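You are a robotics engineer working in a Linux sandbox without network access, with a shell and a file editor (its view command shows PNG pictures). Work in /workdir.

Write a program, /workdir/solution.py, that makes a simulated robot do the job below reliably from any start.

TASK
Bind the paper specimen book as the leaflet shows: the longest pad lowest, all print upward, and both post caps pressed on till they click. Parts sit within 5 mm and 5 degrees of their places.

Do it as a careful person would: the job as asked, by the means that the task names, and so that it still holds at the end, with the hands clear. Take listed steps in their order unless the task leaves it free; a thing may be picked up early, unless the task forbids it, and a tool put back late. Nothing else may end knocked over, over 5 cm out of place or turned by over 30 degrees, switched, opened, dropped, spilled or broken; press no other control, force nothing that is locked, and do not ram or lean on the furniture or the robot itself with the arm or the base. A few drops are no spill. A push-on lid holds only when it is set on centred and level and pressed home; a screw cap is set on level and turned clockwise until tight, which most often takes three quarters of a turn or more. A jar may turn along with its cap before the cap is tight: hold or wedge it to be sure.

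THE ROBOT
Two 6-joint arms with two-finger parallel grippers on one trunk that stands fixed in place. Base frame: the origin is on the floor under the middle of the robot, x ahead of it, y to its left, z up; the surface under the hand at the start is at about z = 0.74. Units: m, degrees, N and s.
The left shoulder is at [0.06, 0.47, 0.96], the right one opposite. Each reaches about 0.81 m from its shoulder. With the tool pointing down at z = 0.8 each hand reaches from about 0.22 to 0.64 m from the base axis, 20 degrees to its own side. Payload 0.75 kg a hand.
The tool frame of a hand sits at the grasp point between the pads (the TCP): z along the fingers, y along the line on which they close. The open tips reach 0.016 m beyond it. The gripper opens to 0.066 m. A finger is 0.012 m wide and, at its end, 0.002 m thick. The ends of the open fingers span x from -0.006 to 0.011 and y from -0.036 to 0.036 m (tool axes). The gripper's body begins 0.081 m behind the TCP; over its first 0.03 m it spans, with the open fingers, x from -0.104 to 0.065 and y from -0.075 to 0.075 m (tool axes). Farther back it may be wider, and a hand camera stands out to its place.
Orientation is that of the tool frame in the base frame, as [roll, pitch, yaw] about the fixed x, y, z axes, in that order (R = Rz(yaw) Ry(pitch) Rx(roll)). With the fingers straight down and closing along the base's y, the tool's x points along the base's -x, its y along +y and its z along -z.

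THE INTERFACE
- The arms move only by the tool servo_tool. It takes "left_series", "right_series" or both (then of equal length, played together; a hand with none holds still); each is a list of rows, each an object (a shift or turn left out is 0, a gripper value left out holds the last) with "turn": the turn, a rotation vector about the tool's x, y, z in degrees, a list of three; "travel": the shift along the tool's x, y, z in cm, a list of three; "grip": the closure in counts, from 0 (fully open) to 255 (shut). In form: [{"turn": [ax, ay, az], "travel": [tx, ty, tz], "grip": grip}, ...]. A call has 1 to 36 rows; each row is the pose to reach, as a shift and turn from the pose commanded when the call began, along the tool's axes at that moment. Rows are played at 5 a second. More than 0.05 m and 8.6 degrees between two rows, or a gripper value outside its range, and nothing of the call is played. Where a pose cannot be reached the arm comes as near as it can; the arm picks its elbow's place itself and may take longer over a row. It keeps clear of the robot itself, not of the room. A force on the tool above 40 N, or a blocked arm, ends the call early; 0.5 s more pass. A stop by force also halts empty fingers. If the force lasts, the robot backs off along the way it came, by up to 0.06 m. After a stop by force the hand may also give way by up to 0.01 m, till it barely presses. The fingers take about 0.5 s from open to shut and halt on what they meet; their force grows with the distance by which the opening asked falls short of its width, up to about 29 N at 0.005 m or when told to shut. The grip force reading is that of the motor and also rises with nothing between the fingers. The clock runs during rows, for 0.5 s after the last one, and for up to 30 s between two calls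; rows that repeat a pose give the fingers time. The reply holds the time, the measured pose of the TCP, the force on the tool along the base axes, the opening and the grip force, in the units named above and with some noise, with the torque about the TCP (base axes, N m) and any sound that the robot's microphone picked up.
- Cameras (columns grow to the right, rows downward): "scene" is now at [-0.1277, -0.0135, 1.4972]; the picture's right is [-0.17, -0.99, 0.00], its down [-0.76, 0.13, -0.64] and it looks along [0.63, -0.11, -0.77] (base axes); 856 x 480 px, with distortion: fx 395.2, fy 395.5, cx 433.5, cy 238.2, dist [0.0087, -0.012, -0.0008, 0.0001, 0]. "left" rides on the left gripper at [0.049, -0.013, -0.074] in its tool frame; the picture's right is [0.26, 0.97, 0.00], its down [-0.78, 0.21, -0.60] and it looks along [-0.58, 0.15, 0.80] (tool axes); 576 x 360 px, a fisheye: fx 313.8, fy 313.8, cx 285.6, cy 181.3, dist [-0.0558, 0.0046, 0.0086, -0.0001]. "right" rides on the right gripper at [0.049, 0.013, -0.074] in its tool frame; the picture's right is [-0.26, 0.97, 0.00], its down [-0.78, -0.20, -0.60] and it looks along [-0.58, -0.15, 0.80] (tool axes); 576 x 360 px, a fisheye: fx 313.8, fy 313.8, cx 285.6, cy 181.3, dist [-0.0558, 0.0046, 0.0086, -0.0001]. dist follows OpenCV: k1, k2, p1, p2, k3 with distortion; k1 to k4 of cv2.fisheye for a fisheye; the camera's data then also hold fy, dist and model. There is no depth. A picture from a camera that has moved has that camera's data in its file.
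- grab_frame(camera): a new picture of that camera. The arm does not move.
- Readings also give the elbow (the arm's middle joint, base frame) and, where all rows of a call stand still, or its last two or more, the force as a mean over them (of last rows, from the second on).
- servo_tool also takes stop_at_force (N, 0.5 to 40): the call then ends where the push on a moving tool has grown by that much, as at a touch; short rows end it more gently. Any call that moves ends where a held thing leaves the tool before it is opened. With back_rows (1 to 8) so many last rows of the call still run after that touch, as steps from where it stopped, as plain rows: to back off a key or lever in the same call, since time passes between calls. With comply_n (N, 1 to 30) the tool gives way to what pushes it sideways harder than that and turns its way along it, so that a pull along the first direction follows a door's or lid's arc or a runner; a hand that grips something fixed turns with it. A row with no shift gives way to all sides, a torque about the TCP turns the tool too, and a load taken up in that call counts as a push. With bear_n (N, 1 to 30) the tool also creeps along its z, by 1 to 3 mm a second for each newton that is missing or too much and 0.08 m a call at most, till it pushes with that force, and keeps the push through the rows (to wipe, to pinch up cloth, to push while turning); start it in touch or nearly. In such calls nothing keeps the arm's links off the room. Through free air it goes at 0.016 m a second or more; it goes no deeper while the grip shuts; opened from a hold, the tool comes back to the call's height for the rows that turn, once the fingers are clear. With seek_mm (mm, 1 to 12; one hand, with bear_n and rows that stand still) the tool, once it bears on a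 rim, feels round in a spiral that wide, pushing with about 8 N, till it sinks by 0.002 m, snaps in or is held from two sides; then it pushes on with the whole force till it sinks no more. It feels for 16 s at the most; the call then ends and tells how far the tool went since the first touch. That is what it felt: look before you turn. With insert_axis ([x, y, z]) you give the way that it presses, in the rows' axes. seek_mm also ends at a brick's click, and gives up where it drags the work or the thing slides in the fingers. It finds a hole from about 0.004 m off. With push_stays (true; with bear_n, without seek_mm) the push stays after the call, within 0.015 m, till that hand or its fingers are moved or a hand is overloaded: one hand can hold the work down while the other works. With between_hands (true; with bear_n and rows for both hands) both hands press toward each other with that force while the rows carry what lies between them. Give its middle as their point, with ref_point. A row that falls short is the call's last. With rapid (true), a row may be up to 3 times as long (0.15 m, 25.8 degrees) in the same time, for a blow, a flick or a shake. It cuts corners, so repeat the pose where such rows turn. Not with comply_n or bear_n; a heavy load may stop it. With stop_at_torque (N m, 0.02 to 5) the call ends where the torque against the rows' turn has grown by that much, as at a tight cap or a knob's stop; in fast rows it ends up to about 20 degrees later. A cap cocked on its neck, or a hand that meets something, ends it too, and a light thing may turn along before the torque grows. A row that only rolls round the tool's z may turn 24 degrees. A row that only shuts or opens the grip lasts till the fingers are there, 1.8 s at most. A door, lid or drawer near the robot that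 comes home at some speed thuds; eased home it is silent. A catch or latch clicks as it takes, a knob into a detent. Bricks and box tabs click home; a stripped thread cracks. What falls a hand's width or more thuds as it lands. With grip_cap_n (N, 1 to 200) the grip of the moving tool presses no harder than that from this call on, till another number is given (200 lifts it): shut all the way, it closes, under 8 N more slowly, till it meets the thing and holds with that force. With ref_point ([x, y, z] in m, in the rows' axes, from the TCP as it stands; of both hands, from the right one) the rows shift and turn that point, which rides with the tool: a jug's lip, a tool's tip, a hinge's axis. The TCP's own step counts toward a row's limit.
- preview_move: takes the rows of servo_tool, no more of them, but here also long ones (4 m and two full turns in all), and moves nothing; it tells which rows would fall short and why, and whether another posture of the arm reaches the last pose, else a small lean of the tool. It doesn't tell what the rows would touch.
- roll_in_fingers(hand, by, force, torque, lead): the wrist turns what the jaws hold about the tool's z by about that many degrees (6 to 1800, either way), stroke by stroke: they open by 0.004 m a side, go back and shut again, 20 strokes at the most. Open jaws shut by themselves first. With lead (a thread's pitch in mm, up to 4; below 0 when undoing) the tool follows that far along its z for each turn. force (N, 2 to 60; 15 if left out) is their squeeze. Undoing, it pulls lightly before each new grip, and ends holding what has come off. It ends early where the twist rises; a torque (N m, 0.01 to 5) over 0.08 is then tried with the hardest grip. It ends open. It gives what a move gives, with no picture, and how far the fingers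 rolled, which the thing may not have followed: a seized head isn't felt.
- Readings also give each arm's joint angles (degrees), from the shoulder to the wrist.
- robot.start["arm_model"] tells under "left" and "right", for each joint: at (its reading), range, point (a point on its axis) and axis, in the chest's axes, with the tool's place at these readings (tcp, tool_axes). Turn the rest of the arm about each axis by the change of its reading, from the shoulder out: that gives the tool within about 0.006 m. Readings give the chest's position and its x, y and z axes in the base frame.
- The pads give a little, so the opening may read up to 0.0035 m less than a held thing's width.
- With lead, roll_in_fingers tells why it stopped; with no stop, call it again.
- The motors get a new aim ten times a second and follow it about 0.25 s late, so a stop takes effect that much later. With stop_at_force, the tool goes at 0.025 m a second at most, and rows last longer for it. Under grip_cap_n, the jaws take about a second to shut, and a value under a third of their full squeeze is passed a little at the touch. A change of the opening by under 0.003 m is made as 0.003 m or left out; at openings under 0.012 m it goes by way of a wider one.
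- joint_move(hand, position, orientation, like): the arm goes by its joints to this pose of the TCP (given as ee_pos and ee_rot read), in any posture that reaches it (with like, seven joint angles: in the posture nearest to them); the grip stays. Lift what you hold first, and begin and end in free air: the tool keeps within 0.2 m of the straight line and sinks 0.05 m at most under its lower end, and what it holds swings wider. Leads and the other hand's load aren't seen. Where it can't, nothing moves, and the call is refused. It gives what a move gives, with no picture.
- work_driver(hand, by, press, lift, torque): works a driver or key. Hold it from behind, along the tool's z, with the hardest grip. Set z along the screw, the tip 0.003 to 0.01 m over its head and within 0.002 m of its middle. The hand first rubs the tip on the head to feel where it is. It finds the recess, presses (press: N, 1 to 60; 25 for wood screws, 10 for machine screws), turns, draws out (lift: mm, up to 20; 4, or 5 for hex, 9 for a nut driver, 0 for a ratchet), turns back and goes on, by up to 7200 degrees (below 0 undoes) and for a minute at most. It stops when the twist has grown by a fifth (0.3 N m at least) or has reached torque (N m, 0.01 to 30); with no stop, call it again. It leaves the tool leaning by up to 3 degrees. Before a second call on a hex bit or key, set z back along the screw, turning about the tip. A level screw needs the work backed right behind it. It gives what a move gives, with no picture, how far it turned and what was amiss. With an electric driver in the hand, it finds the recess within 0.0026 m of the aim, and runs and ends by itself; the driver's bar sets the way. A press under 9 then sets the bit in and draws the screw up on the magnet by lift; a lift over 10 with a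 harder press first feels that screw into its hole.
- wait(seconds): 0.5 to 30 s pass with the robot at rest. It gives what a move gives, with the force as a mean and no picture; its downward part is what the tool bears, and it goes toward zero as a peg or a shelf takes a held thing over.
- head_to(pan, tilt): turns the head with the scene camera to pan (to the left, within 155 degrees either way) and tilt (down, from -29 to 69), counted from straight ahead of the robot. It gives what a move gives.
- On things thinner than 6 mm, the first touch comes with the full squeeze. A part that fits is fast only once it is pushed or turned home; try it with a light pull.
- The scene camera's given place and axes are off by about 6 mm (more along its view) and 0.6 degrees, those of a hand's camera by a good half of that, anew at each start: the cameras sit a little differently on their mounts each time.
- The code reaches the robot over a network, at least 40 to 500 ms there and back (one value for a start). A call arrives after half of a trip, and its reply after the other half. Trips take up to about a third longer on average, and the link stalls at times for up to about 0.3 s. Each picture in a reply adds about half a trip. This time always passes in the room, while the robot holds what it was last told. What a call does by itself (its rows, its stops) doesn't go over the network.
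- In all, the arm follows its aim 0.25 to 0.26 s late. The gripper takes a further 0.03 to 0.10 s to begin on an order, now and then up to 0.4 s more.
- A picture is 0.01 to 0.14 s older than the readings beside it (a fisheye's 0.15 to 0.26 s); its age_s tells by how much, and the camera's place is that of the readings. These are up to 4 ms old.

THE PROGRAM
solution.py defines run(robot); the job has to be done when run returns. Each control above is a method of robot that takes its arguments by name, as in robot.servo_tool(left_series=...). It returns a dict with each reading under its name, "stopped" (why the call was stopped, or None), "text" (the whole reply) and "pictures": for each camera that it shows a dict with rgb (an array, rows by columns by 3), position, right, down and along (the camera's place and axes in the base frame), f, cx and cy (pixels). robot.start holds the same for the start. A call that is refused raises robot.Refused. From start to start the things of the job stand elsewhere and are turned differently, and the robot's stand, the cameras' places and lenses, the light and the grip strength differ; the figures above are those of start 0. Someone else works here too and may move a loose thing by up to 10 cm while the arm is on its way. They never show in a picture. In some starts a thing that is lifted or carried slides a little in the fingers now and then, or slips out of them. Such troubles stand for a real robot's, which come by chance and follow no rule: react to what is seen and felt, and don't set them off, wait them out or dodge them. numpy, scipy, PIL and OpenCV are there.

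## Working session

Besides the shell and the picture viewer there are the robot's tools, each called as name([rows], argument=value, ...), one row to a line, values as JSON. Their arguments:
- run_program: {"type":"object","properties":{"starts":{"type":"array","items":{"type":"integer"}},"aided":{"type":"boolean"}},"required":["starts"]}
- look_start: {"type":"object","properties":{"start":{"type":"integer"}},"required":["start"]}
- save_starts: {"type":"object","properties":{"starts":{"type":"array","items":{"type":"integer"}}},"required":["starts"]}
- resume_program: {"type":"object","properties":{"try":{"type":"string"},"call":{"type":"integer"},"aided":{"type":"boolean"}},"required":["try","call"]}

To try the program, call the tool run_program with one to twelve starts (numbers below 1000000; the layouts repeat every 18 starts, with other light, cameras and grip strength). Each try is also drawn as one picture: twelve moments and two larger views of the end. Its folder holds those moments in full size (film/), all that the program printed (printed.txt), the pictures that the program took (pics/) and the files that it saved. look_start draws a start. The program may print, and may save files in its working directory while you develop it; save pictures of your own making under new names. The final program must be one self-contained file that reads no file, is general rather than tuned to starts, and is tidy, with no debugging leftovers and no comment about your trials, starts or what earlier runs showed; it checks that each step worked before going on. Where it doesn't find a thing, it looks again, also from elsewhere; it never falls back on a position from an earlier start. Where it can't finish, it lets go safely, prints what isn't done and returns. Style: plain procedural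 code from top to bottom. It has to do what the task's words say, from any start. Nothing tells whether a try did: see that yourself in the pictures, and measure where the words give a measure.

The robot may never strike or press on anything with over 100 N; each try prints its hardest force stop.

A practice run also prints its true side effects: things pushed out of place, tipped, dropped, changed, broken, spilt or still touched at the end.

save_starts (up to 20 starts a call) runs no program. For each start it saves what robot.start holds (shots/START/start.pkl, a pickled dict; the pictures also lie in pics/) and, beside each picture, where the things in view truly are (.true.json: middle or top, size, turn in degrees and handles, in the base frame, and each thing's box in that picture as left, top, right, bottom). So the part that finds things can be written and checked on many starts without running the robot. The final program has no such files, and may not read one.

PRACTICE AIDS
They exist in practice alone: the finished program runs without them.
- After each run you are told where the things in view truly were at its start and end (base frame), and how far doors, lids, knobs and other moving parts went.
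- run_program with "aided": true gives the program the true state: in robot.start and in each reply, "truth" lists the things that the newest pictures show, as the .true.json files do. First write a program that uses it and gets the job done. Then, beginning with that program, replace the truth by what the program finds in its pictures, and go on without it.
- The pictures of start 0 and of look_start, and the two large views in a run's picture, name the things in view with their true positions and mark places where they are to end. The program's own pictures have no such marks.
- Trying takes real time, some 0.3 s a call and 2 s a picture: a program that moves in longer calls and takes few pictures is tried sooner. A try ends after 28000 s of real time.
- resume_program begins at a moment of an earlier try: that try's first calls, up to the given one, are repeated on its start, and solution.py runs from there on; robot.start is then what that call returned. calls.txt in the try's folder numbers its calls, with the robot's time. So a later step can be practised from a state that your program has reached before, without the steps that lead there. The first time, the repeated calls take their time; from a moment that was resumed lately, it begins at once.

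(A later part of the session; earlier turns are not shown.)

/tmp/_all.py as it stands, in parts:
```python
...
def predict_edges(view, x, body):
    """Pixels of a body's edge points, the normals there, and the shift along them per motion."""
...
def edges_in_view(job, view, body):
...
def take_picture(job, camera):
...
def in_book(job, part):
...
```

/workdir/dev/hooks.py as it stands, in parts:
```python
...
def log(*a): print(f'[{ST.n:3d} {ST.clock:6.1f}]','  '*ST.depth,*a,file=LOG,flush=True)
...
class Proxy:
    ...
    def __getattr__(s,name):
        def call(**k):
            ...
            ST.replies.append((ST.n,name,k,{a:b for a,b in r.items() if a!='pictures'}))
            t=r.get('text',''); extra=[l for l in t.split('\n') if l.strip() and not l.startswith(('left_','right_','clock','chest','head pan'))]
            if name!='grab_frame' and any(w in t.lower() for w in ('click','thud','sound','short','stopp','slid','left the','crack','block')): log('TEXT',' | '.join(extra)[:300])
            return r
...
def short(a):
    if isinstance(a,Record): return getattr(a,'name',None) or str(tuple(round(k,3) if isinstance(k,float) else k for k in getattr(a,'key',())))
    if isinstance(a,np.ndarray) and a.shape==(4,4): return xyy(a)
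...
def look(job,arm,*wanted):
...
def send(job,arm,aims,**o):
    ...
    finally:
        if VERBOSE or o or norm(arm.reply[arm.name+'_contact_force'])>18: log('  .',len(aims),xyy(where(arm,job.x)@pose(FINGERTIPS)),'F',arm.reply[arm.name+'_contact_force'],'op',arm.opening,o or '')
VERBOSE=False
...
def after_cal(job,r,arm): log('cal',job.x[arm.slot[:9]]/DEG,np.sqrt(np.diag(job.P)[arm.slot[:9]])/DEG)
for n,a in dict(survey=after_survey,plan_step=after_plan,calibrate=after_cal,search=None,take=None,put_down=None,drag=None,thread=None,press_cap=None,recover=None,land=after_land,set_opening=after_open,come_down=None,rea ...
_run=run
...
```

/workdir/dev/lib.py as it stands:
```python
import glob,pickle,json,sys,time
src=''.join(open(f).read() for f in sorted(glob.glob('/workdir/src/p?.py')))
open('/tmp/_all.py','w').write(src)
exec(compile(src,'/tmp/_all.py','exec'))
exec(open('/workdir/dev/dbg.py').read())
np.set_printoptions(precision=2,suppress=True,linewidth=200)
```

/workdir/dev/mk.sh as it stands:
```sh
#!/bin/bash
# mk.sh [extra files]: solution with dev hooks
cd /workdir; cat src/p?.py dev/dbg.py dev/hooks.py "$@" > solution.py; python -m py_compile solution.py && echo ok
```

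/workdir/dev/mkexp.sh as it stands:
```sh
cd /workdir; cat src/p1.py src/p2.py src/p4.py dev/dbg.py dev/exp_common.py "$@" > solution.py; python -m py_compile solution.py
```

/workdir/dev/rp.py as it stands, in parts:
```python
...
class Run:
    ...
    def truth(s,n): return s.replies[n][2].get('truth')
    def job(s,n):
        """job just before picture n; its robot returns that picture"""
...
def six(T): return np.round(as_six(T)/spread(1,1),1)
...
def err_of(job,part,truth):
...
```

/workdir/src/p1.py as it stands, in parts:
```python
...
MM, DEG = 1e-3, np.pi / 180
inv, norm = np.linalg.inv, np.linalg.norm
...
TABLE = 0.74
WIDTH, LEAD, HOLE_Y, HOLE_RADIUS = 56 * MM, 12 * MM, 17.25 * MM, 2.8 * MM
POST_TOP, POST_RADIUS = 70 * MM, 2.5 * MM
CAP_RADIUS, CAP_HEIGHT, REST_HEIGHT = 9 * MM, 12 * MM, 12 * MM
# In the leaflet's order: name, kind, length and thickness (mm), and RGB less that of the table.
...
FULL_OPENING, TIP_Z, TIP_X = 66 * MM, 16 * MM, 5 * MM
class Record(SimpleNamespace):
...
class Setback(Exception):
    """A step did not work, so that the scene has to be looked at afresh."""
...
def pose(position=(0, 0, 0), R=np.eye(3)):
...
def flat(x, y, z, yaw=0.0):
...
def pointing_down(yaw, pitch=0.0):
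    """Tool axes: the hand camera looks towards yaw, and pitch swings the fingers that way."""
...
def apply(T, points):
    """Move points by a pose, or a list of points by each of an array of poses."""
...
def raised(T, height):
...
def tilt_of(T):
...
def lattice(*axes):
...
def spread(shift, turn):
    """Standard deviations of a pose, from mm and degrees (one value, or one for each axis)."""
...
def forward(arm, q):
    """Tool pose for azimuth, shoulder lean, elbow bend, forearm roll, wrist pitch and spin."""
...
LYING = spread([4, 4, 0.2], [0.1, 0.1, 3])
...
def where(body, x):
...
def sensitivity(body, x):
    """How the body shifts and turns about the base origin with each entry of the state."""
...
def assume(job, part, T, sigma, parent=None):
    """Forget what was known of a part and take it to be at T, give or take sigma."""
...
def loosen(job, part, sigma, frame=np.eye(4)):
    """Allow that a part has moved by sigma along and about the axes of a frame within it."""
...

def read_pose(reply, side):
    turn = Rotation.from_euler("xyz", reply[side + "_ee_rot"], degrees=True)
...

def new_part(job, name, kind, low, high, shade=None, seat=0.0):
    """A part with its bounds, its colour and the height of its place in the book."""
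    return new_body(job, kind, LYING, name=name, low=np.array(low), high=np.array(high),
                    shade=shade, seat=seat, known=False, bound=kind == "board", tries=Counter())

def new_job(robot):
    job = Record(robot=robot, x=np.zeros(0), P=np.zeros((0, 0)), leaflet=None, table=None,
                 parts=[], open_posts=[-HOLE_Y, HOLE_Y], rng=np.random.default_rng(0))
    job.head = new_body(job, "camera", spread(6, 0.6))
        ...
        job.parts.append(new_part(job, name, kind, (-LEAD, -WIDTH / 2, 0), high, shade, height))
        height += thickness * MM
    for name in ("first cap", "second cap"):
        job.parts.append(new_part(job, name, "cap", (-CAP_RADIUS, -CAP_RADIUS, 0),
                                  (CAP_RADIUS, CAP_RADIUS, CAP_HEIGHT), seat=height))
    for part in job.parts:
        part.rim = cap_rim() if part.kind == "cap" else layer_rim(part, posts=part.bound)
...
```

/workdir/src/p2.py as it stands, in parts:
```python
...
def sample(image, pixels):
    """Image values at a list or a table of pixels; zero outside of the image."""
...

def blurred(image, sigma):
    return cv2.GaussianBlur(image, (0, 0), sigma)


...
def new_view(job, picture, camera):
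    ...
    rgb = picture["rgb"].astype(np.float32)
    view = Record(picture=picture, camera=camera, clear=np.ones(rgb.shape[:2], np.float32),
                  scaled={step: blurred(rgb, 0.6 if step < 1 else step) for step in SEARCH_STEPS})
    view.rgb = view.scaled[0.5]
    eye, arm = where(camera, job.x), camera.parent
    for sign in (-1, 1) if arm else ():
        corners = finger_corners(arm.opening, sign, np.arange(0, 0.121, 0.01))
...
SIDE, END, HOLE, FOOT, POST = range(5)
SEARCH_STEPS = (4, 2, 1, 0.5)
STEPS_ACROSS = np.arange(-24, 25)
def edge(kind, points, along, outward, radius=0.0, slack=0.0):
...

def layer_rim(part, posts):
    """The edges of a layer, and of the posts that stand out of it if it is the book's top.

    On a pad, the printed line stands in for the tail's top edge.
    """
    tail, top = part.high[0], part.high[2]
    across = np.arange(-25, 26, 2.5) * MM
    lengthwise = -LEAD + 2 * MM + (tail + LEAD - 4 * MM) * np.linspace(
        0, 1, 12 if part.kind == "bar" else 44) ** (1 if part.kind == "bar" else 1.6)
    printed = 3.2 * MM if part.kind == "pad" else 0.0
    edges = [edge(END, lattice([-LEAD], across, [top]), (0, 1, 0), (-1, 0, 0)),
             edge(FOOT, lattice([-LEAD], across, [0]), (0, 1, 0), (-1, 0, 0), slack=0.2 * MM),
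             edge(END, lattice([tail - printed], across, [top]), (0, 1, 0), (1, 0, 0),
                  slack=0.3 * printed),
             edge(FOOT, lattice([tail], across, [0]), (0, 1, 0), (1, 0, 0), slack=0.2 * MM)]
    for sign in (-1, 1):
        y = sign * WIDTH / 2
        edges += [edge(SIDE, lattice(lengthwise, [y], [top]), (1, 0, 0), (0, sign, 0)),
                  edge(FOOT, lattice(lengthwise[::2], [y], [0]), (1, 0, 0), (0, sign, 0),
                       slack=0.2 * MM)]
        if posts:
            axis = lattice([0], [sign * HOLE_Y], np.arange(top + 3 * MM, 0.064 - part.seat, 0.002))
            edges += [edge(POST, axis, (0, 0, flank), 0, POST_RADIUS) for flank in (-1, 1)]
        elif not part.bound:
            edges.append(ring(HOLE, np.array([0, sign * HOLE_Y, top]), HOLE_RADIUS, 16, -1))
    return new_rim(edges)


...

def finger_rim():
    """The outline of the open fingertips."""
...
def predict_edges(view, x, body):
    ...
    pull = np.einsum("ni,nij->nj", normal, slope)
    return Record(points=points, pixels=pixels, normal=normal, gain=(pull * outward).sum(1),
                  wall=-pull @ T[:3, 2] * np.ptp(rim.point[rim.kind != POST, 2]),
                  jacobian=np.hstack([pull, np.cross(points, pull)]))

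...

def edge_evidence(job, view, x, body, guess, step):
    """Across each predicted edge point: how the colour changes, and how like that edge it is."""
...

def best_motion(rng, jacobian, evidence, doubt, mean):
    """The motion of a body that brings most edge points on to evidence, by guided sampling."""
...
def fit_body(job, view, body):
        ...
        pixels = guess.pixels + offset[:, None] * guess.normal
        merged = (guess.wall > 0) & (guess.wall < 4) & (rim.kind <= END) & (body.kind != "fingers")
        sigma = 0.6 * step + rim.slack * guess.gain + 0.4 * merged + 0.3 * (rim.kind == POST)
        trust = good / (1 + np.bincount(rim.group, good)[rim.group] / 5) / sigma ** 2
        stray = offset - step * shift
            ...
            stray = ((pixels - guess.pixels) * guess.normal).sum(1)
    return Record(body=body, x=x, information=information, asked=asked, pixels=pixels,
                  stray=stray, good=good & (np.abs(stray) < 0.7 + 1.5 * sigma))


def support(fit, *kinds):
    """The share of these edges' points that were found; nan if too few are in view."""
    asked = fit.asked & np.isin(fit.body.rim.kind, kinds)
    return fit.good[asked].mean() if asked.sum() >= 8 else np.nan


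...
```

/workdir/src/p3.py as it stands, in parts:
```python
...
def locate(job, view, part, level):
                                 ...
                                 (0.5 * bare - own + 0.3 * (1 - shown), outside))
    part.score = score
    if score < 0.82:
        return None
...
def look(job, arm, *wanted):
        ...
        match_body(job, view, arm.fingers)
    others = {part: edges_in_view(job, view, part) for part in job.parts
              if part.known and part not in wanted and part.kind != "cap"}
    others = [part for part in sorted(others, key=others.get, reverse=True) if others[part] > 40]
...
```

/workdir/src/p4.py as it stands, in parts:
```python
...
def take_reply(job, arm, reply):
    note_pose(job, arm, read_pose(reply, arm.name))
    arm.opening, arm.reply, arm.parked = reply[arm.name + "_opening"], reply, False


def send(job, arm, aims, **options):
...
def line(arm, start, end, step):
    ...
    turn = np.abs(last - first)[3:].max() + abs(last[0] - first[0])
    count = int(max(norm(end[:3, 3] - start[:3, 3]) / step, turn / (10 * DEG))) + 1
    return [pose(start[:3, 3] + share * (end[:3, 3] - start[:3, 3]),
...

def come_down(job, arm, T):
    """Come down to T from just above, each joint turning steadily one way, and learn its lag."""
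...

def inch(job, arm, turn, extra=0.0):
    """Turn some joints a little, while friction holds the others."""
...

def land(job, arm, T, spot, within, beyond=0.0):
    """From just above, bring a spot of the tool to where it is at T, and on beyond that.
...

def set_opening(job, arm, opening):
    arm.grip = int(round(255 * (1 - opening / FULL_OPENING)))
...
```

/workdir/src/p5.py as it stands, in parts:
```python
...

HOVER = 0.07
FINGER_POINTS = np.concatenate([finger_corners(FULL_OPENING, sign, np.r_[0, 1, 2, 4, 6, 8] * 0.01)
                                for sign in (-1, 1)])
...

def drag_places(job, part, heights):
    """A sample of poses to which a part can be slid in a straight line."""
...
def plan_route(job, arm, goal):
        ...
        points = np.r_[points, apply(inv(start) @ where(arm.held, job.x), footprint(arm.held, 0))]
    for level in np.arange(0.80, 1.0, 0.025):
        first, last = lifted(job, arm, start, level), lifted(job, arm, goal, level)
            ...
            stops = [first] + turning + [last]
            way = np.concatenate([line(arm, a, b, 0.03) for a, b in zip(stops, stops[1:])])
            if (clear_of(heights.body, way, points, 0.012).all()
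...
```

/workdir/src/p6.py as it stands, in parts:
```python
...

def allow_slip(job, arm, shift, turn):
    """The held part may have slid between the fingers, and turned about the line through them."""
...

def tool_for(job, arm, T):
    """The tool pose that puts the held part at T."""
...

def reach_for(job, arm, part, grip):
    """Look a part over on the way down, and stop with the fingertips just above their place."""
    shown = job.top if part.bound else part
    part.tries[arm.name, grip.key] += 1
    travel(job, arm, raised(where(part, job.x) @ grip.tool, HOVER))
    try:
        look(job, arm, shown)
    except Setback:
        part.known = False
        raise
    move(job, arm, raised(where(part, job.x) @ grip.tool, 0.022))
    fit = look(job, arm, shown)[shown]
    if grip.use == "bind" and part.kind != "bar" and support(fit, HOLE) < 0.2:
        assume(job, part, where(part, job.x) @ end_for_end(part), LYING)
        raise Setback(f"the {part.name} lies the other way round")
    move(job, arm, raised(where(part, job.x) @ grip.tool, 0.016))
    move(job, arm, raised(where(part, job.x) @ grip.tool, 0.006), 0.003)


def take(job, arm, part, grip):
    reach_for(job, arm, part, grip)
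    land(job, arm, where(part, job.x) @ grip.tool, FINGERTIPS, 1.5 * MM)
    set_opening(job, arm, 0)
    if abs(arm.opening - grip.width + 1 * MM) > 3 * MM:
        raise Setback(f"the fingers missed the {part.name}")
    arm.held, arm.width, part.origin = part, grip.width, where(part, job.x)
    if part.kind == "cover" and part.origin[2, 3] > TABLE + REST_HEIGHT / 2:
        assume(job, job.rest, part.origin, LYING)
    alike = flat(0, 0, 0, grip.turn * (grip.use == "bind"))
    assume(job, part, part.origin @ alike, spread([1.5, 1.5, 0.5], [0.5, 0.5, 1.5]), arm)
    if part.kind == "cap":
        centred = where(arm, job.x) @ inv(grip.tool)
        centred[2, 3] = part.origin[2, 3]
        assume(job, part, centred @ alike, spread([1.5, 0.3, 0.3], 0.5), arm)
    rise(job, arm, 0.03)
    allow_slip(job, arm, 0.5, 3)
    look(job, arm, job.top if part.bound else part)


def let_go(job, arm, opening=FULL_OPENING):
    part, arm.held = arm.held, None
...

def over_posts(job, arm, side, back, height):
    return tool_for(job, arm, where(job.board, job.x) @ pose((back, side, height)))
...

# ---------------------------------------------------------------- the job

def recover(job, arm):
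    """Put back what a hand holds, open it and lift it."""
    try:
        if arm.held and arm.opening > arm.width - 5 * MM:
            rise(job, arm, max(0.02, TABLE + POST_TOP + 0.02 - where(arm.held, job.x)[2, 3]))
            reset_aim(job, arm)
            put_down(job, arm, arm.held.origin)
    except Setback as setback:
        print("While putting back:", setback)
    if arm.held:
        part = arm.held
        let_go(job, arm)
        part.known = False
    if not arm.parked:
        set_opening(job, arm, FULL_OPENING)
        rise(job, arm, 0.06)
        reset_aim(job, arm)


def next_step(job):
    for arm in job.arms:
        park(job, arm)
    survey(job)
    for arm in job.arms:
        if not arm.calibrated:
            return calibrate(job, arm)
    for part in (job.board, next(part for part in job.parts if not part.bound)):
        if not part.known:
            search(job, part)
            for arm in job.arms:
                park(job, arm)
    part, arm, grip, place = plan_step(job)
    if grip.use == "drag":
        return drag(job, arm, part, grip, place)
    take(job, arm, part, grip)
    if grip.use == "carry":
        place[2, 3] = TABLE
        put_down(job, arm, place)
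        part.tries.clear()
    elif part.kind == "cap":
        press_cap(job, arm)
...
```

```bash
cd /workdir && python - <<'EOF'
s=open('src/p2.py').read()
def rep(a,b,cnt=1):
    global s
    assert s.count(a)>=1,a
    s=s.replace(a,b)
rep('''    view = Record(picture=picture, camera=camera, clear=np.ones(rgb.shape[:2], np.float32),
                  scaled={step: blurred(rgb, 0.6 if step < 1 else step) for step in SEARCH_STEPS})
    view.rgb = view.scaled[0.5]
''','''    view = Record(picture=picture, camera=camera, clear=np.ones(rgb.shape[:2], np.float32),
                  scaled=blurred(rgb),
                  unprinted=blurred(cv2.morphologyEx(rgb, cv2.MORPH_CLOSE, np.ones((7, 7)))))
    view.rgb = view.scaled[0.5]
''')
rep('''def blurred(image, sigma):
    return cv2.GaussianBlur(image, (0, 0), sigma)
''','''def blurred(image):
    return {step: cv2.GaussianBlur(image, (0, 0), max(step, 0.6)) for step in SEARCH_STEPS}
''')
a=s.index('def layer_rim'); b=s.index('def finger_rim')
s=s[:a]+'''def layer_rim(part, posts):
    """The edges of a layer's top, those of its foot in the same order, and its holes or posts."""
    tail, top = part.high[0], part.high[2]
    across = np.arange(-25, 26, 2.5) * MM
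    lengthwise = -LEAD + 2 * MM + (tail + LEAD - 4 * MM) * np.linspace(
        0, 1, 12 if part.kind == "bar" else 44) ** (1 if part.kind == "bar" else 1.6)
    edges = []
    for height, end, side, slack in ((top, END, SIDE, 0), (0, FOOT, FOOT, 0.1 * MM)):
        for sign, x in ((-1, -LEAD), (1, tail)):
            edges += [edge(end, lattice([x], across, [height]), (0, 1, 0), (sign, 0, 0), 0, slack),
                      edge(side, lattice(lengthwise, [sign * WIDTH / 2], [height]), (1, 0, 0),
                           (0, sign, 0), 0, slack)]
    for y in (-HOLE_Y, HOLE_Y):
        if posts:
            axis = lattice([0], [y], np.arange(top + 3 * MM, 0.064 - part.seat, 0.002))
            edges += [edge(POST, axis, (0, 0, flank), 0, POST_RADIUS) for flank in (-1, 1)]
        elif not part.bound:
            edges.append(ring(HOLE, np.array([0, y, top]), HOLE_RADIUS, 16, -1))
    return new_rim(edges)


def cap_rim():
    return new_rim([ring(SIDE, np.array([0, 0, CAP_WALL]), CAP_RADIUS, 48, slack=0.3 * MM),
                    ring(FOOT, np.zeros(3), CAP_RADIUS, 48, slack=0.3 * MM)])


'''+s[b:]
rep('''    return Record(points=points, pixels=pixels, normal=normal, gain=(pull * outward).sum(1),
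                  wall=-pull @ T[:3, 2] * np.ptp(rim.point[rim.kind != POST, 2]),
''','''    wall = -pull @ T[:3, 2] * np.ptp(rim.point[rim.kind != POST, 2]) * (body.kind != "fingers")
    return Record(points=points, pixels=pixels, normal=normal, gain=(pull * outward).sum(1),
                  wall=wall, merged=wall * ((wall > 0) & (wall <= 3) & (rim.kind <= END)),
''')
a=s.index('def edge_evidence'); b=s.index('def best_motion')
s=s[:a]+'''def unlike(colours, top):
    """How far colours differ from that of a layer's top in hue, and in hue and brightness."""
    light, top_light = colours.mean(-1, keepdims=True) + 1, top.mean(-1, keepdims=True) + 1
    hue = norm(colours / light - top / top_light, axis=-1)
    return hue / 0.16, np.hypot(hue / 0.12, np.log(light / top_light)[..., 0] / 0.18)


def edge_evidence(job, view, x, body, guess, step):
    """Across each predicted edge point: how the colour changes, and how like that edge it is.

    A wall that is too thin to be made out shows mostly by its foot.
    """
    across = step * STEPS_ACROSS + 0.6 * guess.merged[:, None]
    pixels = guess.pixels[:, None] + across[..., None] * guess.normal[:, None]
    profile, kind = sample(view.scaled[step], pixels), body.rim.kind[:, None]
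    if body.kind == "pad":
        tail = (body.rim.kind == END) & (body.rim.point[:, 0] > 0)
        profile[tail] = sample(view.unprinted[step], pixels[tail])
    inner, outer = np.roll(profile, 3, 1), np.roll(profile, -3, 1)
    change = norm(np.roll(profile, -1, 1) - np.roll(profile, 1, 1), axis=2)
    if body.kind == "fingers":
        like = np.clip(3 - 4 * inner.max(2) / view.table.max(), 0, 1) * (
            outer.max(2) > inner.max(2))
    elif body.kind == "cap":
        like = np.ones_like(change)
    else:
        top = rim_colours(job, view, x, body)[:, None]
        (inner_hue, inner_all), (outer_hue, outer_all) = unlike(inner, top), unlike(outer, top)
        like = np.exp(-inner_all ** 2) * (outer_all > inner_all + 0.05)
        like *= np.exp(-outer_hue ** 2 * ((guess.wall[:, None] > 4 * step + 1) & (kind <= END)))
        like = np.where(kind == FOOT, np.exp(-inner_hue ** 2) * (0.9 - 0.4 * np.exp(
            -outer_hue ** 2)), like)
        like = np.where(kind == POST, 0.7, like)
    if body.kind != "fingers":
        clear = sample(view.clear, pixels) > 0.99
        like = like * np.roll(clear, 3, 1) * np.roll(clear, -3, 1)
    like[:, np.abs(STEPS_ACROSS) > 20] = 0
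    return change, like * change ** 2 / (change ** 2 + 9 ** 2)


'''+s[b:]
rep('''        merged = (guess.wall > 0) & (guess.wall < 4) & (rim.kind <= END) & (body.kind != "fingers")
        sigma = 0.6 * step + rim.slack * guess.gain + 0.4 * merged + 0.3 * (rim.kind == POST)
''','''        sigma = 0.6 * step + rim.slack * guess.gain + 0.25 * guess.merged + 0.3 * (rim.kind == POST)
''')
rep('''    return Record(body=body, x=x, information=information, asked=asked, pixels=pixels,
                  stray=stray, good=good & (np.abs(stray) < 0.7 + 1.5 * sigma))
''','''    good &= np.abs(stray) < 0.7 + 1.5 * sigma
    return Record(body=body, x=x, information=information, asked=asked, pixels=pixels,
                  stray=stray, good=good)
''')
rep('''    """The share of these edges' points that were found; nan if too few are in view."""
    asked = fit.asked & np.isin(fit.body.rim.kind, kinds)
    return fit.good[asked].mean() if asked.sum() >= 8 else np.nan
''','''    """The share of these edges that was found, by top or foot; nan if too little is in view."""
    foot = fit.body.rim.kind == FOOT
    asked, good = (flags | np.roll(flags & foot, -foot.sum()) for flags in (fit.asked, fit.good))
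    asked &= np.isin(fit.body.rim.kind, kinds)
    return good[asked].mean() if asked.sum() >= 8 else np.nan
''')
open('src/p2.py','w').write(s)
s=open('src/p1.py').read()
rep("CAP_RADIUS, CAP_HEIGHT, REST_HEIGHT = 9 * MM, 12 * MM, 12 * MM","CAP_RADIUS, CAP_WALL, CAP_HEIGHT, REST_HEIGHT = 9 * MM, 10 * MM, 12 * MM, 12 * MM")
open('src/p1.py','w').write(s)
EOF
cat > dev/c5.py <<'EOF'
exec(open('/workdir/dev/rp.py').read())
# re-match the wanted parts of all looks in a run
import re
r=Run(sys.argv[1]); L=open(r.dir+'/log.txt').read().split('\n')
bad=0; rows=[]
for l in L:
    m=re.match(r'\[ *(\d+) .*look .*\*',l)
    if not m: continue
    n=int(m.group(1)); job,cam=r.job(n); arm=cam.parent
    for p in job.parts: p.rim=cap_rim() if p.kind=='cap' else layer_rim(p,p is job.top)
    names=list(dict.fromkeys(re.findall(r'\*(\w+):',l))); W=[[p for p in job.parts if p.name.startswith(k)][0] for k in names]
    v=take_picture(job,cam)
    if arm.grip==0: match_body(job,v,arm.fingers)
    F=[match_body(job,v,p) for p in W]; t=r.truth(n)
    s=' '.join(p.name[:5]+':'+('--' if f is None else '/'.join('.' if np.isnan(support(f,k)) else f'{support(f,k)*9.49:.0f}' for k in (SIDE,END,HOLE,POST))) for p,f in zip(W,F))
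    if len(W)>1:
        b=six(in_book(job,arm.held)); e=err_of(job,W[0],t)-err_of(job,W[1],t)*[1,1,W[1] is not job.board] if t and err_of(job,W[1],t) is not None else ''
        if b[2]<67.5 or None in F: print(n,s,'book',b,'rel',np.round(e,1))
    elif None in F or support(F[0],END)<.7 or (t and norm(err_of(job,W[0],t))>8): print(n,s,err_of(job,W[0],t))
EOF
python dev/c5.py 14
```

```text
42 green:9/9/9/. back :9/9/./. book [-0.7  0.2 64.2  0.9  0.8 -0.1] rel [ 0.1  0.4 -0.1]
44 green:8/9/4/. back :./././9 book [-0.4  0.6  4.8 -0.5  0.2 -0.3] rel [ 1.  -0.4  0.4]
124 pink :9/9/7/. green:9/9/./. book [ 0.3  0.3 65.1  1.7  1.7  0.5] rel [ 0.2  0.9 -0.5]
126 pink :9/9/4/. green:./5/./8 book [-0.3 -0.5 12.5  0.2  0.3 -0. ] rel [-0.2  0.3 -0.1]
136 blue :-- [-2.28 11.19  0.1 ]
177 blue :9/9/9/. pink :9/8/./. book [-0.8  0.6 65.3  1.1  1.3 -0. ] rel [ 0.9 -0.2 -0.6]
179 blue :9/9/5/. pink :./9/./9 book [-0.3 -0.2 21.   0.4 -0.5  0.1] rel [0.5 0.1 1.2]
263 yello:7/9/8/. blue :9/9/./. book [ 0.2  0.7 65.9  1.6  2.   0.4] rel [-0.7 -0.3 -0. ]
265 yello:8/9/2/. blue :./5/./9 book [ 0.2 -0.1 29.   0.5  1.4 -0.3] rel [-0.2  0.7 -0.4]
310 orang:6/9/8/. yello:9/9/./. book [-0.   0.7 66.1  1.7  1.8  0.8] rel [ 0.3 -0.5  0.1]
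312 orang:7/9/4/. yello:./8/./8 book [ 0.4 -0.  36.1 -0.6  1.2 -0.6] rel [ 1.1  0.  -1.4]
344 white:7/9/8/. orang:9/9/./. book [-0.1  0.6 66.3  1.7  2.4  0.3] rel [-0.4  0.4 -1. ]
346 white:7/9/2/. orang:./9/./6 book [-2.1 -0.6 44.   0.1  1.7 -0.7] rel [ 1.4 -2.5 -2.3]
371 front:9/9/7/. white:-- book [-0.8  1.1 66.4  1.1  1.1  0.3] rel [-0.1 -0.2  0.6]
410 front:9/9/8/. white:-- book [-0.8  0.8 67.   0.5  0.9  0.9] rel [-0.2 -1.2  0.2]
412 front:9/9/4/. white:./5/./7 book [ 1.2  0.  55.1 -0.4 -0.3  0.1] rel [0.8 0.7 1.4]
432 spine:./9/7/. front:-- book [ 8.9 -0.5 90.2 -0.   0.8  0.2] rel [7.4 1.2 0.1]
439 spine:./9/7/. front:9/8/./. book [-0.2  1.1 67.1  1.2  0.7  0.1] rel [-0.1  0.9 -0.9]
441 spine:./7/3/. front:9/9/./8 book [-0.1  0.6 54.4  0.4  0.4  0.4] rel [-0.5  1.  -0.5]
479 first:9/././. [ 0.52 -1.5  -8.03]
547 first:9/././. spine:-- book [ 10.3 -18.7  88.4   0.1   3.1   0.1] rel [ 9.7  1.3 -2.1]
565 first:8/././. [ -2.81   0.08 -10.33]
589 first:9/././. spine:-- book [  8.5 -18.1  92.1  -0.1   2.4  -0.1] rel [11.   3.   0.6]
602 first:8/././. [ 2.63 -1.23 -9.42]
626 first:9/././. spine:-- book [  9.8 -16.5  88.9   0.1   2.8   0.2] rel [ 8.7  4.7 -1.8]
636 first:9/././. spine:7/5/./. book [ -0.2 -16.7  65.9   1.3   3.9  -0. ] rel [ 0.5  0.8 -3.8]
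652 secon:-- [ 48.91 -46.4  -64.  ]
664 secon:-- [ 48.56 -46.52 -64.  ]
```

```bash
cd /workdir && cat > dev/c6.py <<'EOF'
exec(open('/workdir/dev/rp.py').read())
# mean residual (mm, outward) of each group of edges for lying parts
import collections
r=Run(sys.argv[1]); A=collections.defaultdict(list)
for n in r.snap:
    if r.snap[n][0]=='scene' or n>440: continue
    job,cam=r.job(n); arm=cam.parent
    for p in job.parts: p.rim=cap_rim() if p.kind=='cap' else layer_rim(p,p is job.top)
    v=take_picture(job,cam)
    for p in job.parts[:9]:
        if not p.known or edges_in_view(job,v,p)<60 or (p.bound and p is not job.top): continue
        f=match_body(job,v,p)
        if not f: continue
        g=predict_edges(v,job.x,p); G=p.rim.group
        if not ((f.good&(G==0)).sum()+(f.good&(G==4)).sum()>8 and (f.good&(G==2)).sum()>8): continue
        for k,name in ((0,'spine'),(2,'tail'),(4,'spinefoot'),(6,'tailfoot'),(1,'side'),(3,'side'),(5,'sidefoot'),(7,'sidefoot')):
            m=f.good&(G==k)
            if m.sum()>8:
                w=g.wall[m].mean(); A[p.kind,name,'back' if w<0 else 'thin' if w<=3 else 'wall'].append(((f.stray/g.gain)[m].mean()/MM,f.stray[m].mean()))
        m=f.good&(p.rim.kind==HOLE)
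        if m.sum()>20:
            o=p.rim.outward[m]; s=(f.stray/g.gain)[m]/MM; c=np.linalg.lstsq(np.c_[np.ones(len(s)),o[:,0],o[:,1]*np.sign(p.rim.point[m,1])],s,rcond=None)[0]
            A[p.kind,'hole r',''].append((-c[0],0)); A[p.kind,'hole x',''].append((c[1],0)); A[p.kind,'hole y',''].append((c[2],0))
for k in sorted(A): a=np.array(A[k]); print(k,len(a),'mm',np.median(a[:,0]).round(2),'+-',a[:,0].std().round(2),'px',np.median(a[:,1]).round(2))
EOF
python dev/c6.py 14
```

```text
('bar', 'hole r', '') 11 mm -0.01 +- 0.06 px 0.0
('bar', 'hole x', '') 11 mm 0.03 +- 0.04 px 0.0
('bar', 'hole y', '') 11 mm -0.09 +- 0.06 px 0.0
('bar', 'side', 'back') 13 mm 0.08 +- 0.11 px 0.1
('bar', 'spine', 'back') 8 mm -0.06 +- 0.02 px -0.08
('bar', 'spine', 'wall') 1 mm -0.07 +- 0.0 px -0.13
('bar', 'spinefoot', 'wall') 5 mm 0.02 +- 0.08 px 0.07
('bar', 'tail', 'back') 7 mm -0.01 +- 0.05 px -0.01
('bar', 'tail', 'thin') 7 mm -0.16 +- 0.39 px -0.25
('cover', 'hole r', '') 13 mm 0.14 +- 0.03 px 0.0
('cover', 'hole x', '') 13 mm -0.06 +- 0.04 px 0.0
('cover', 'hole y', '') 13 mm -0.12 +- 0.03 px 0.0
('cover', 'side', 'back') 44 mm 0.03 +- 0.04 px 0.07
('cover', 'side', 'thin') 4 mm -0.1 +- 0.24 px -0.1
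('cover', 'side', 'wall') 1 mm -0.22 +- 0.0 px -0.13
('cover', 'spine', 'back') 1 mm 0.09 +- 0.0 px 0.06
('cover', 'spine', 'thin') 11 mm -0.1 +- 0.26 px -0.14
('cover', 'spine', 'wall') 13 mm 0.05 +- 0.24 px 0.17
('cover', 'spinefoot', 'wall') 11 mm -0.23 +- 0.15 px -0.66
('cover', 'tail', 'back') 24 mm -0.03 +- 0.05 px -0.03
('cover', 'tail', 'thin') 1 mm 0.18 +- 0.0 px 0.16
('pad', 'hole r', '') 46 mm 0.07 +- 0.06 px 0.0
('pad', 'hole x', '') 46 mm -0.09 +- 0.09 px 0.0
('pad', 'hole y', '') 46 mm -0.16 +- 0.03 px 0.0
('pad', 'side', 'back') 121 mm 0.15 +- 0.09 px 0.3
('pad', 'side', 'thin') 4 mm -0.12 +- 0.27 px -0.15
('pad', 'side', 'wall') 4 mm 0.13 +- 0.01 px 0.15
('pad', 'sidefoot', 'wall') 3 mm -0.27 +- 0.21 px -0.28
('pad', 'spine', 'back') 8 mm -0.0 +- 0.04 px -0.0
('pad', 'spine', 'thin') 10 mm -0.34 +- 0.21 px -0.66
('pad', 'spine', 'wall') 35 mm 0.02 +- 0.1 px 0.06
('pad', 'spinefoot', 'wall') 49 mm -0.07 +- 0.12 px -0.21
('pad', 'tail', 'back') 66 mm -0.13 +- 0.16 px -0.1
('pad', 'tail', 'thin') 2 mm -0.08 +- 0.02 px -0.11
```

```bash
cd /workdir && tail -2 runs/014_start0/log.txt; ls -la --time-style=full-iso runs/015_start0 runs/013_start0 | cut -c30-120; ls -la --time-style=full-iso runs/014_start0/{d006.jpg,d664.jpg,film.png,solution.py} | cut -c30-140
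```

```text
[665 1248.8]      opening 0.066 0.1
[669 1255.9]  END cpu 82


096 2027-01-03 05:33:29.608997096 +0000 .
096 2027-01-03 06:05:06.301066418 +0000 ..
 93 1970-01-01 00:00:00.000000000 +0000 calls.txt
096 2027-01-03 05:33:29.604997096 +0000 film
382 1970-01-01 00:00:00.000000000 +0000 film.png
988 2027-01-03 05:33:24.708996917 +0000 log.txt
096 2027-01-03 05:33:18.708300475 +0000 pics
145 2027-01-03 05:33:24.714800047 +0000 printed.txt
833 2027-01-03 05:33:24.714800047 +0000 replies.pkl
  0 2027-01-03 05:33:19.284996719 +0000 snap.pkl
101 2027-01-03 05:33:18.144908399 +0000 solution.py



4096 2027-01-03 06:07:56.009072621 +0000 .
4096 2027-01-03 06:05:06.301066418 +0000 ..
5303 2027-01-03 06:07:47.781668719 +0000 D.pkl
3059 1970-01-01 00:00:00.000000000 +0000 calls.txt
4096 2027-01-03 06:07:55.917072618 +0000 film
8751 1970-01-01 00:00:00.000000000 +0000 film.png
 574 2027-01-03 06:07:47.781668719 +0000 log.txt
4096 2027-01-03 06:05:06.851024411 +0000 pics
   0 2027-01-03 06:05:06.805066437 +0000 printed.txt
9609 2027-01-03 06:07:47.785072321 +0000 replies.pkl
   0 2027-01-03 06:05:07.105066448 +0000 snap.pkl
4045 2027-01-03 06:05:06.306708184 +0000 solution.py
857 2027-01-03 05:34:01.413249890 +0000 runs/014_start0/d006.jpg
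071 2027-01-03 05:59:00.537222105 +0000 runs/014_start0/d664.jpg
158 1970-01-01 00:00:00.000000000 +0000 runs/014_start0/film.png
306 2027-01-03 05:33:52.383211438 +0000 runs/014_start0/solution.py
```

```bash
cd /workdir && python - <<'EOF'
def edit(path,*pairs):
    s=open(path).read()
    for a,b in pairs:
        assert s.count(a)==1,(path,a,s.count(a)); s=s.replace(a,b)
    open(path,'w').write(s)
def between(path,a,b,new):
    s=open(path).read(); i=s.index(a); j=s.index(b,i) if b else len(s); open(path,'w').write(s[:i]+new+s[j:])
open('/workdir/dev/ed.py','w').write('''def edit(path,*pairs):
    s=open(path).read()
    for a,b in pairs:
        assert s.count(a)==1,(path,a,s.count(a)); s=s.replace(a,b)
    open(path,'w').write(s)
def between(path,a,b,new):
    s=open(path).read(); i=s.index(a); j=s.index(b,i) if b else len(s); open(path,'w').write(s[:i]+new+s[j:])
''')
edit('src/p1.py',("56 * MM, 12 * MM, 17.25 * MM, 2.8 * MM","56 * MM, 12 * MM, 17.1 * MM, 2.9 * MM"),
("        height += thickness * MM\n","        height += (thickness + 0.07) * MM\n"),
("parts=[], open_posts=[-HOLE_Y, HOLE_Y], rng","parts=[], clicks=0, rng"),
('''    for name in ("first cap", "second cap"):
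        job.parts.append(new_part(job, name, "cap", (-CAP_RADIUS, -CAP_RADIUS, 0),
                                  (CAP_RADIUS, CAP_RADIUS, CAP_HEIGHT), seat=height))
''','''    for name, side in (("first cap", -HOLE_Y), ("second cap", HOLE_Y)):
        job.parts.append(new_part(job, name, "cap", (-CAP_RADIUS, -CAP_RADIUS, 0),
                                  (CAP_RADIUS, CAP_RADIUS, CAP_HEIGHT), None, height + MM, side))
'''),
("shade=None, seat=0.0):\n    \"\"\"A part with its bounds, its colour and the height of its place in the book.\"\"\"","shade=None, seat=0.0, side=0.0):\n    \"\"\"A part with its bounds, its colour, and how high and how far aside it sits in the book.\"\"\""),
('''shade=shade, seat=seat, known=False, bound=kind == "board", tries=Counter())''','''shade=shade, seat=seat, side=side, known=False, bound=kind == "board",
                    home=kind == "board", tries=Counter())'''),
('''def read_pose(reply''','''def note_touch(job, body, points, height):
    """Take in that the lowest of these points of a body rests at this height."""
    x, y, z = min(apply(where(body, job.x), points), key=lambda point: point[2])
    slope = np.array([0, 0, 1, y, -x, 0]) @ sensitivity(body, job.x)
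    gain = job.P @ slope / (slope @ job.P @ slope + (0.3 * MM) ** 2)
    job.x, job.P = job.x + gain * (height - z), job.P - np.outer(gain, slope @ job.P)


def read_pose(reply'''))
edit('src/p3.py',("    part.score = score\n",""),
('''    others = {part: edges_in_view(job, view, part) for part in job.parts
              if part.known and part not in wanted and part.kind != "cap"}''','''    others = {part: edges_in_view(job, view, part) * (1 + 3 * (part is job.top))
              for part in job.parts if part.known and part not in wanted and part.kind != "cap"}'''))
edit('src/p4.py',("turn / (10 * DEG)","turn / (7.5 * DEG)"),
("    arm.opening, arm.reply, arm.parked = reply[arm.name + \"_opening\"], reply, False\n","    arm.opening, arm.reply, arm.parked = reply[arm.name + \"_opening\"], reply, False\n    job.clicks += any(word in str(reply.get(\"heard\")) for word in (\"snap\", \"click\"))\n"))
between('src/p4.py','def come_down','def inch','''def shoulder_turn(arm, point, drop):
    """The turn of the joints by which the shoulder alone lowers a point."""
    return np.eye(6)[1] * drop / norm(point[:2] - arm.shoulder[:2])


def come_down(job, arm, T):
    """Stop just above T, each joint turning steadily one way, and learn how the joints lag."""
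    end, top = (readings_for(job, arm, raised(T, height)) - shoulder_turn(arm, T[:3, 3], 5 * MM)
                for height in (0, 5 * MM))
    top -= np.where([0, 1, 1, 0, 1, 0], np.sign(end - top), 1) * DEG
    follow(job, arm, [top, top] + list(np.linspace(top, end, 7)))
    arm.lag += 0.4 * np.clip(end - arm.q, -0.6 * DEG, 0.6 * DEG) * [arm.way < 0, arm.way > 0]


''')
between('src/p4.py','def land','def set_opening','''def dip(job, arm, spot, height):
    """Bring a spot of the tool to this height by the shoulder alone, or gently as near as it goes."""
    for _ in range(2):
        now = apply(where(arm, job.x), spot)
        if abs(now[2] - height) > 0.8 * MM:
            turn = shoulder_turn(arm, now, now[2] - height)
            inch(job, arm, turn, 0.08 * DEG * np.sign(turn))


def land(job, arm, T, spot, within, beyond=0.0):
    """From just above, bring a spot of the tool to where it is at T, and on beyond that.

    Azimuth and wrist correct the place, and the shoulder alone makes the last of the way.
    """
    goal, extra, joints = apply(T, spot), np.zeros((2, 6)), np.eye(6)[[0, 4, 1]]
    for _ in range(8):
        q, now = arm.q, apply(where(arm, job.x), spot)
        J = np.array([apply(forward(arm, q + 1e-6 * axis) - forward(arm, q), spot) / 1e-6
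                      for axis in joints]).T
        turns = np.linalg.solve(J, goal - now)[:2]
        errors = np.abs(turns) * norm(J[:, :2], axis=0)
        if norm(errors) < within:
            break
        turn = (turns * (errors > 0.6 * within)) @ joints[:2]
        ways = np.array([turn < 0, turn > 0])
        inch(job, arm, turn, (extra * ways).sum(0) - 0.04 * DEG * np.sign(turn) * joints[0])
        stuck = np.abs(arm.q - q) < 0.3 * np.abs(turn)
        extra += ways * (0.5 * (q + turn - arm.q) + 0.04 * DEG * np.sign(turn) * stuck)
    dip(job, arm, spot, goal[2] - beyond)


''')
edit('src/p5.py',("HOVER = 0.07\n","HOVER = 0.075\n"),("np.arange(0.80, 1.0, 0.025)","np.arange(0.845, 1.0, 0.025)"),
("way = np.concatenate([line(arm, a, b, 0.03) for a, b in zip(stops, stops[1:])])","way = np.concatenate([line(arm, a, b, 0.03 if arm.held else 0.04)\n                                  for a, b in zip(stops, stops[1:])])"))
between('src/p6.py','def allow_slip','def tool_for','''def allow_slip(job, arm, shift):
    """The held part may have slid between the fingers, and turned about the line through them."""
    frame = inv(where(arm.held, job.x)) @ where(arm, job.x) @ pose(FINGERTIPS - (0, 0, 3 * MM))
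    loosen(job, arm.held, shift * spread([1, 0.2, 1], [0.45, 3, 0.45]), frame)


''')
between('src/p6.py','def reach_for','def drag','''def reach_for(job, arm, part, grip):
    """Look a part over on the way down, and stop with the fingertips just above their place."""
    shown = job.top if part.bound else part
    part.tries[arm.name, grip.key] += 1
    travel(job, arm, raised(where(part, job.x) @ grip.tool, HOVER))
    try:
        look(job, arm, shown)
    except Setback:
        part.known = False
        raise
    move(job, arm, raised(where(part, job.x) @ grip.tool, 0.022))
    fit = look(job, arm, shown)[shown]
    if grip.use == "bind" and part.kind != "bar" and support(fit, HOLE) < 0.2:
        assume(job, part, where(part, job.x) @ end_for_end(part), LYING)
        raise Setback(f"the {part.name} lies the other way round")
    tool = where(part, job.x) @ grip.tool
    follow(job, arm, readings_for(job, arm, np.array(
        [raised(tool, height * MM) for height in (18, 16, 13, 10, 8, 6)])))


def take(job, arm, part, grip):
    """Grip a part and lift it. A cap shows its distance poorly, so the table is felt first."""
    reach_for(job, arm, part, grip)
    tool = where(part, job.x) @ grip.tool
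    land(job, arm, tool, FINGERTIPS, 1.5 * MM, 10 * MM * (part.kind == "cap"))
    if part.kind == "cap":
        note_touch(job, arm, FINGER_POINTS, part.anchor[2, 3])
        dip(job, arm, FINGERTIPS, apply(tool, FINGERTIPS)[2])
    set_opening(job, arm, 0)
    if abs(arm.opening - grip.width + 1 * MM) > 3 * MM:
        raise Setback(f"the fingers missed the {part.name}")
    origin, tool = where(part, job.x), where(arm, job.x)
    arm.held, arm.hold = part, Record(origin=origin, tool=inv(origin) @ tool, opening=arm.opening)
    if part.kind == "cover" and origin[2, 3] > TABLE + REST_HEIGHT / 2:
        assume(job, job.rest, origin, LYING)
    alike = flat(0, 0, 0, grip.turn * (grip.use == "bind"))
    if part.kind == "cap":
        between = pose((*apply(tool, FINGERTIPS)[:2], origin[2, 3]), origin[:3, :3])
        assume(job, part, between @ alike, spread([1.5, 0.3, 0.3], 0.5), arm)
    else:
        assume(job, part, origin @ alike, spread([1.5, 1.5, 0.5], [0.5, 0.5, 1.5]), arm)
    rise(job, arm, 0.03)


def let_go(job, arm, opening=FULL_OPENING):
    part, arm.held = arm.held, None
    assume(job, part, where(part, job.x), LYING)
    set_opening(job, arm, opening)


def put_down(job, arm, T):
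    part, tool = arm.held, T @ arm.hold.tool
    travel(job, arm, raised(tool, 0.03))
    move(job, arm, raised(tool, 0.006), 0.006)
    land(job, arm, tool, FINGERTIPS, 3 * MM, 2 * MM)
    let_go(job, arm)
    assume(job, part, T, LYING)
    rise(job, arm, 0.04)


''')
between('src/p6.py','def over_posts','# ---------------------------------------------------------------- the job','''def over_posts(job, arm, height, back=0.0):
    return tool_for(job, arm, where(job.board, job.x) @ pose((back, arm.held.side, height)))


def look_at_both(job, arm, looseness, *wanted):
    """See how the held part and the book now stand to each other."""
    allow_slip(job, arm, looseness * (0.15 if arm.held.kind == "cap" else 1))
    loosen(job, job.board, spread([1, 1, 0], [0, 0, 1]) * looseness)
    look(job, arm, arm.held, *wanted)
    if tilt_of(inv(where(arm, job.x) @ pose(R=pointing_down(0)))
               @ where(arm.held, job.x)) > 16 * DEG:
        raise Setback(f"the {arm.held.name} has slipped in the fingers")


def enter_posts(job, arm):
    """Get the held part's holes over the tips of the posts. After misses, aim a little aside."""
    part = arm.held
    travel(job, arm, over_posts(job, arm, POST_TOP + 0.02, 0.012))
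    for aside in ((0, 0), (0, 0), (0.8, 0), (-0.8, 0), (0, 0.8), (0, -0.8), (1.5, 0), (-1.5, 0)):
        offset = pose(where(job.board, job.x)[:3, :2] @ aside * MM)
        look_at_both(job, arm, 2, job.top)
        come_down(job, arm, offset @ over_posts(job, arm, POST_TOP))
        look_at_both(job, arm, 0.2)
        holes = (inv(where(arm, job.x)) @ where(part, job.x))[:3, 3]
        land(job, arm, offset @ over_posts(job, arm, POST_TOP), holes, 0.4 * MM, 4.5 * MM)
        look_at_both(job, arm, 1)
        if in_book(job, part)[2, 3] < POST_TOP - 2.3 * MM:
            return
        if part.kind == "cap":
            allow_slip(job, arm, 1)
            note_touch(job, part, [(0, 0, 0)], TABLE + POST_TOP)
        rise(job, arm, 0.012)
        move(job, arm, over_posts(job, arm, POST_TOP + 0.02, 0.012))
    raise Setback(f"the {part.name} does not go on the posts")


def add_to_book(job, arm, opening):
    part = arm.held
    let_go(job, arm, opening)
    part.bound = True
    assume(job, part, where(job.board, job.x) @ pose((0, part.side, part.seat)),
           spread([0.2, 0.2, 0.2], [0.1, 0.1, 0.7]), job.board)


def thread(job, arm):
    """Lower the held layer down the posts on to the book, and let go of it."""
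    part = arm.held
    enter_posts(job, arm)
    tips = apply(inv(where(part, job.x)) @ where(arm, job.x), FINGERTIPS)
    height = part.seat + max(0, 0.5 * MM - tips[2])
    for _ in range(3):
        move(job, arm, over_posts(job, arm, height), 0.004)
        if in_book(job, part)[2, 3] < height + 2.5 * MM:
            break
    else:
        raise Setback(f"the {part.name} sticks on the posts")
    add_to_book(job, arm, FULL_OPENING)
    job.top.rim, part.rim = layer_rim(job.top, posts=False), layer_rim(part, posts=True)
    job.top = part
    rise(job, arm, POST_TOP + 0.02 - part.seat)
    loosen(job, job.board, spread([1.5, 1.5, 0], [0, 0, 1.5]))
    loosen(job, part, spread([0, 0, 2], [1, 2, 1]))
    look(job, arm, part)
    T = in_book(job, part)
    part.home = abs(T[2, 3] - part.seat) < 2.5 * MM and tilt_of(T) < 3 * DEG
    if not part.home:
        raise Setback(f"the {part.name} does not lie flat")


def bear_down(job, arm, cap):
    """Press ever harder, until the cap clicks."""
    for force in (15, 22, 30):
        if not cap.home:
            send(job, arm, [arm.aim] * 9, bear_n=force)
            cap.home = job.clicks > cap.clicks_before


def fit_cap(job, arm):
    """Set the held cap on its post and press it on."""
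    cap = arm.held
    cap.clicks_before = job.clicks
    enter_posts(job, arm)
    try:
        bear_down(job, arm, cap)
    finally:
        add_to_book(job, arm, 0.03)
    rise(job, arm, 0.04)
    reset_aim(job, arm)
    set_opening(job, arm, FULL_OPENING)


def push_cap(job, arm, cap):
    """Press a cap that sits on its post from above, with the fingers shut."""
    tool = pose((0, cap.side, cap.seat + CAP_HEIGHT), pointing_down(0)) @ pose(-FINGERTIPS)
    travel(job, arm, raised(where(job.board, job.x) @ tool, 0.03))
    loosen(job, job.board, spread([4, 4, 0], [0, 0, 3]))
    look(job, arm, job.top, cap)
    set_opening(job, arm, 0)
    come_down(job, arm, raised(where(job.board, job.x) @ tool, 2 * MM))
    land(job, arm, raised(where(job.board, job.x) @ tool, 2 * MM), FINGERTIPS, 1 * MM, 4 * MM)
    bear_down(job, arm, cap)
    rise(job, arm, 0.04)
    reset_aim(job, arm)
    set_opening(job, arm, FULL_OPENING)
    if not cap.home:
        raise Setback(f"the {cap.name} does not click")


''')
between('src/p6.py','def recover',None,'''def recover(job, arm):
    """Put back what a hand holds, open it and lift it."""
    try:
        if arm.held and arm.opening > arm.hold.opening - 4 * MM:
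            rise(job, arm, max(0.02, TABLE + POST_TOP + 0.02 - where(arm.held, job.x)[2, 3]))
            reset_aim(job, arm)
            put_down(job, arm, arm.hold.origin)
    except Setback as setback:
        print("While putting back:", setback)
    if arm.held:
        part = arm.held
        let_go(job, arm)
        part.known = False
    if not arm.parked:
        set_opening(job, arm, FULL_OPENING)
        rise(job, arm, 0.06)
        reset_aim(job, arm)


def next_step(job):
    for arm in job.arms:
        park(job, arm)
    survey(job)
    for arm in job.arms:
        if not arm.calibrated:
            return calibrate(job, arm)
    due = next(part for part in job.parts if not part.home)
    for part in (job.board, due):
        if not part.known:
            search(job, part)
            for arm in job.arms:
                park(job, arm)
    if due.bound and due.kind == "cap" and binders(job):
        return push_cap(job, binders(job)[0], due)
    part, arm, grip, place = plan_step(job)
    if grip.use == "drag":
        return drag(job, arm, part, grip, place)
    take(job, arm, part, grip)
    if grip.use == "carry":
        put_down(job, arm, place)
        part.tries.clear()
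    elif part.kind == "cap":
        fit_cap(job, arm)
    else:
        thread(job, arm)


def run(robot):
    job = new_job(robot)
    robot.head_to(pan=0, tilt=50)
    setbacks = 0
    for _ in range(80):
        if all(part.home for part in job.parts) or setbacks > 6:
            break
        try:
            next_step(job)
        except Setback as setback:
            print("Setback:", setback)
            setbacks += 1
            for arm in job.arms:
                recover(job, arm)
    for arm in job.arms:
        park(job, arm)
    missing = [part.name for part in job.parts if not part.home]
    print("Not in place: " + ", ".join(missing) if missing else "The book is bound.")
''')
edit('dev/hooks.py',("press_cap=None","fit_cap=None,push_cap=None"),("'click','thud'","'heard','click','thud'"),
("if l.strip() and not l.startswith(('left_','right_','clock','chest','head pan'))]","if l.strip() and not l.startswith(('left','right','clock','chest','head pan','stops so'))]"),
("if name!='grab_frame' and any(","if any("),("norm(arm.reply[arm.name+'_contact_force'])>18","abs(arm.reply[arm.name+'_contact_force'][2])>10"),
("tuple(round(k,3) if isinstance(k,float)","tuple(round(float(k),3) if isinstance(k,float)"))
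EOF
dev/mk.sh
```

```text
ok
```

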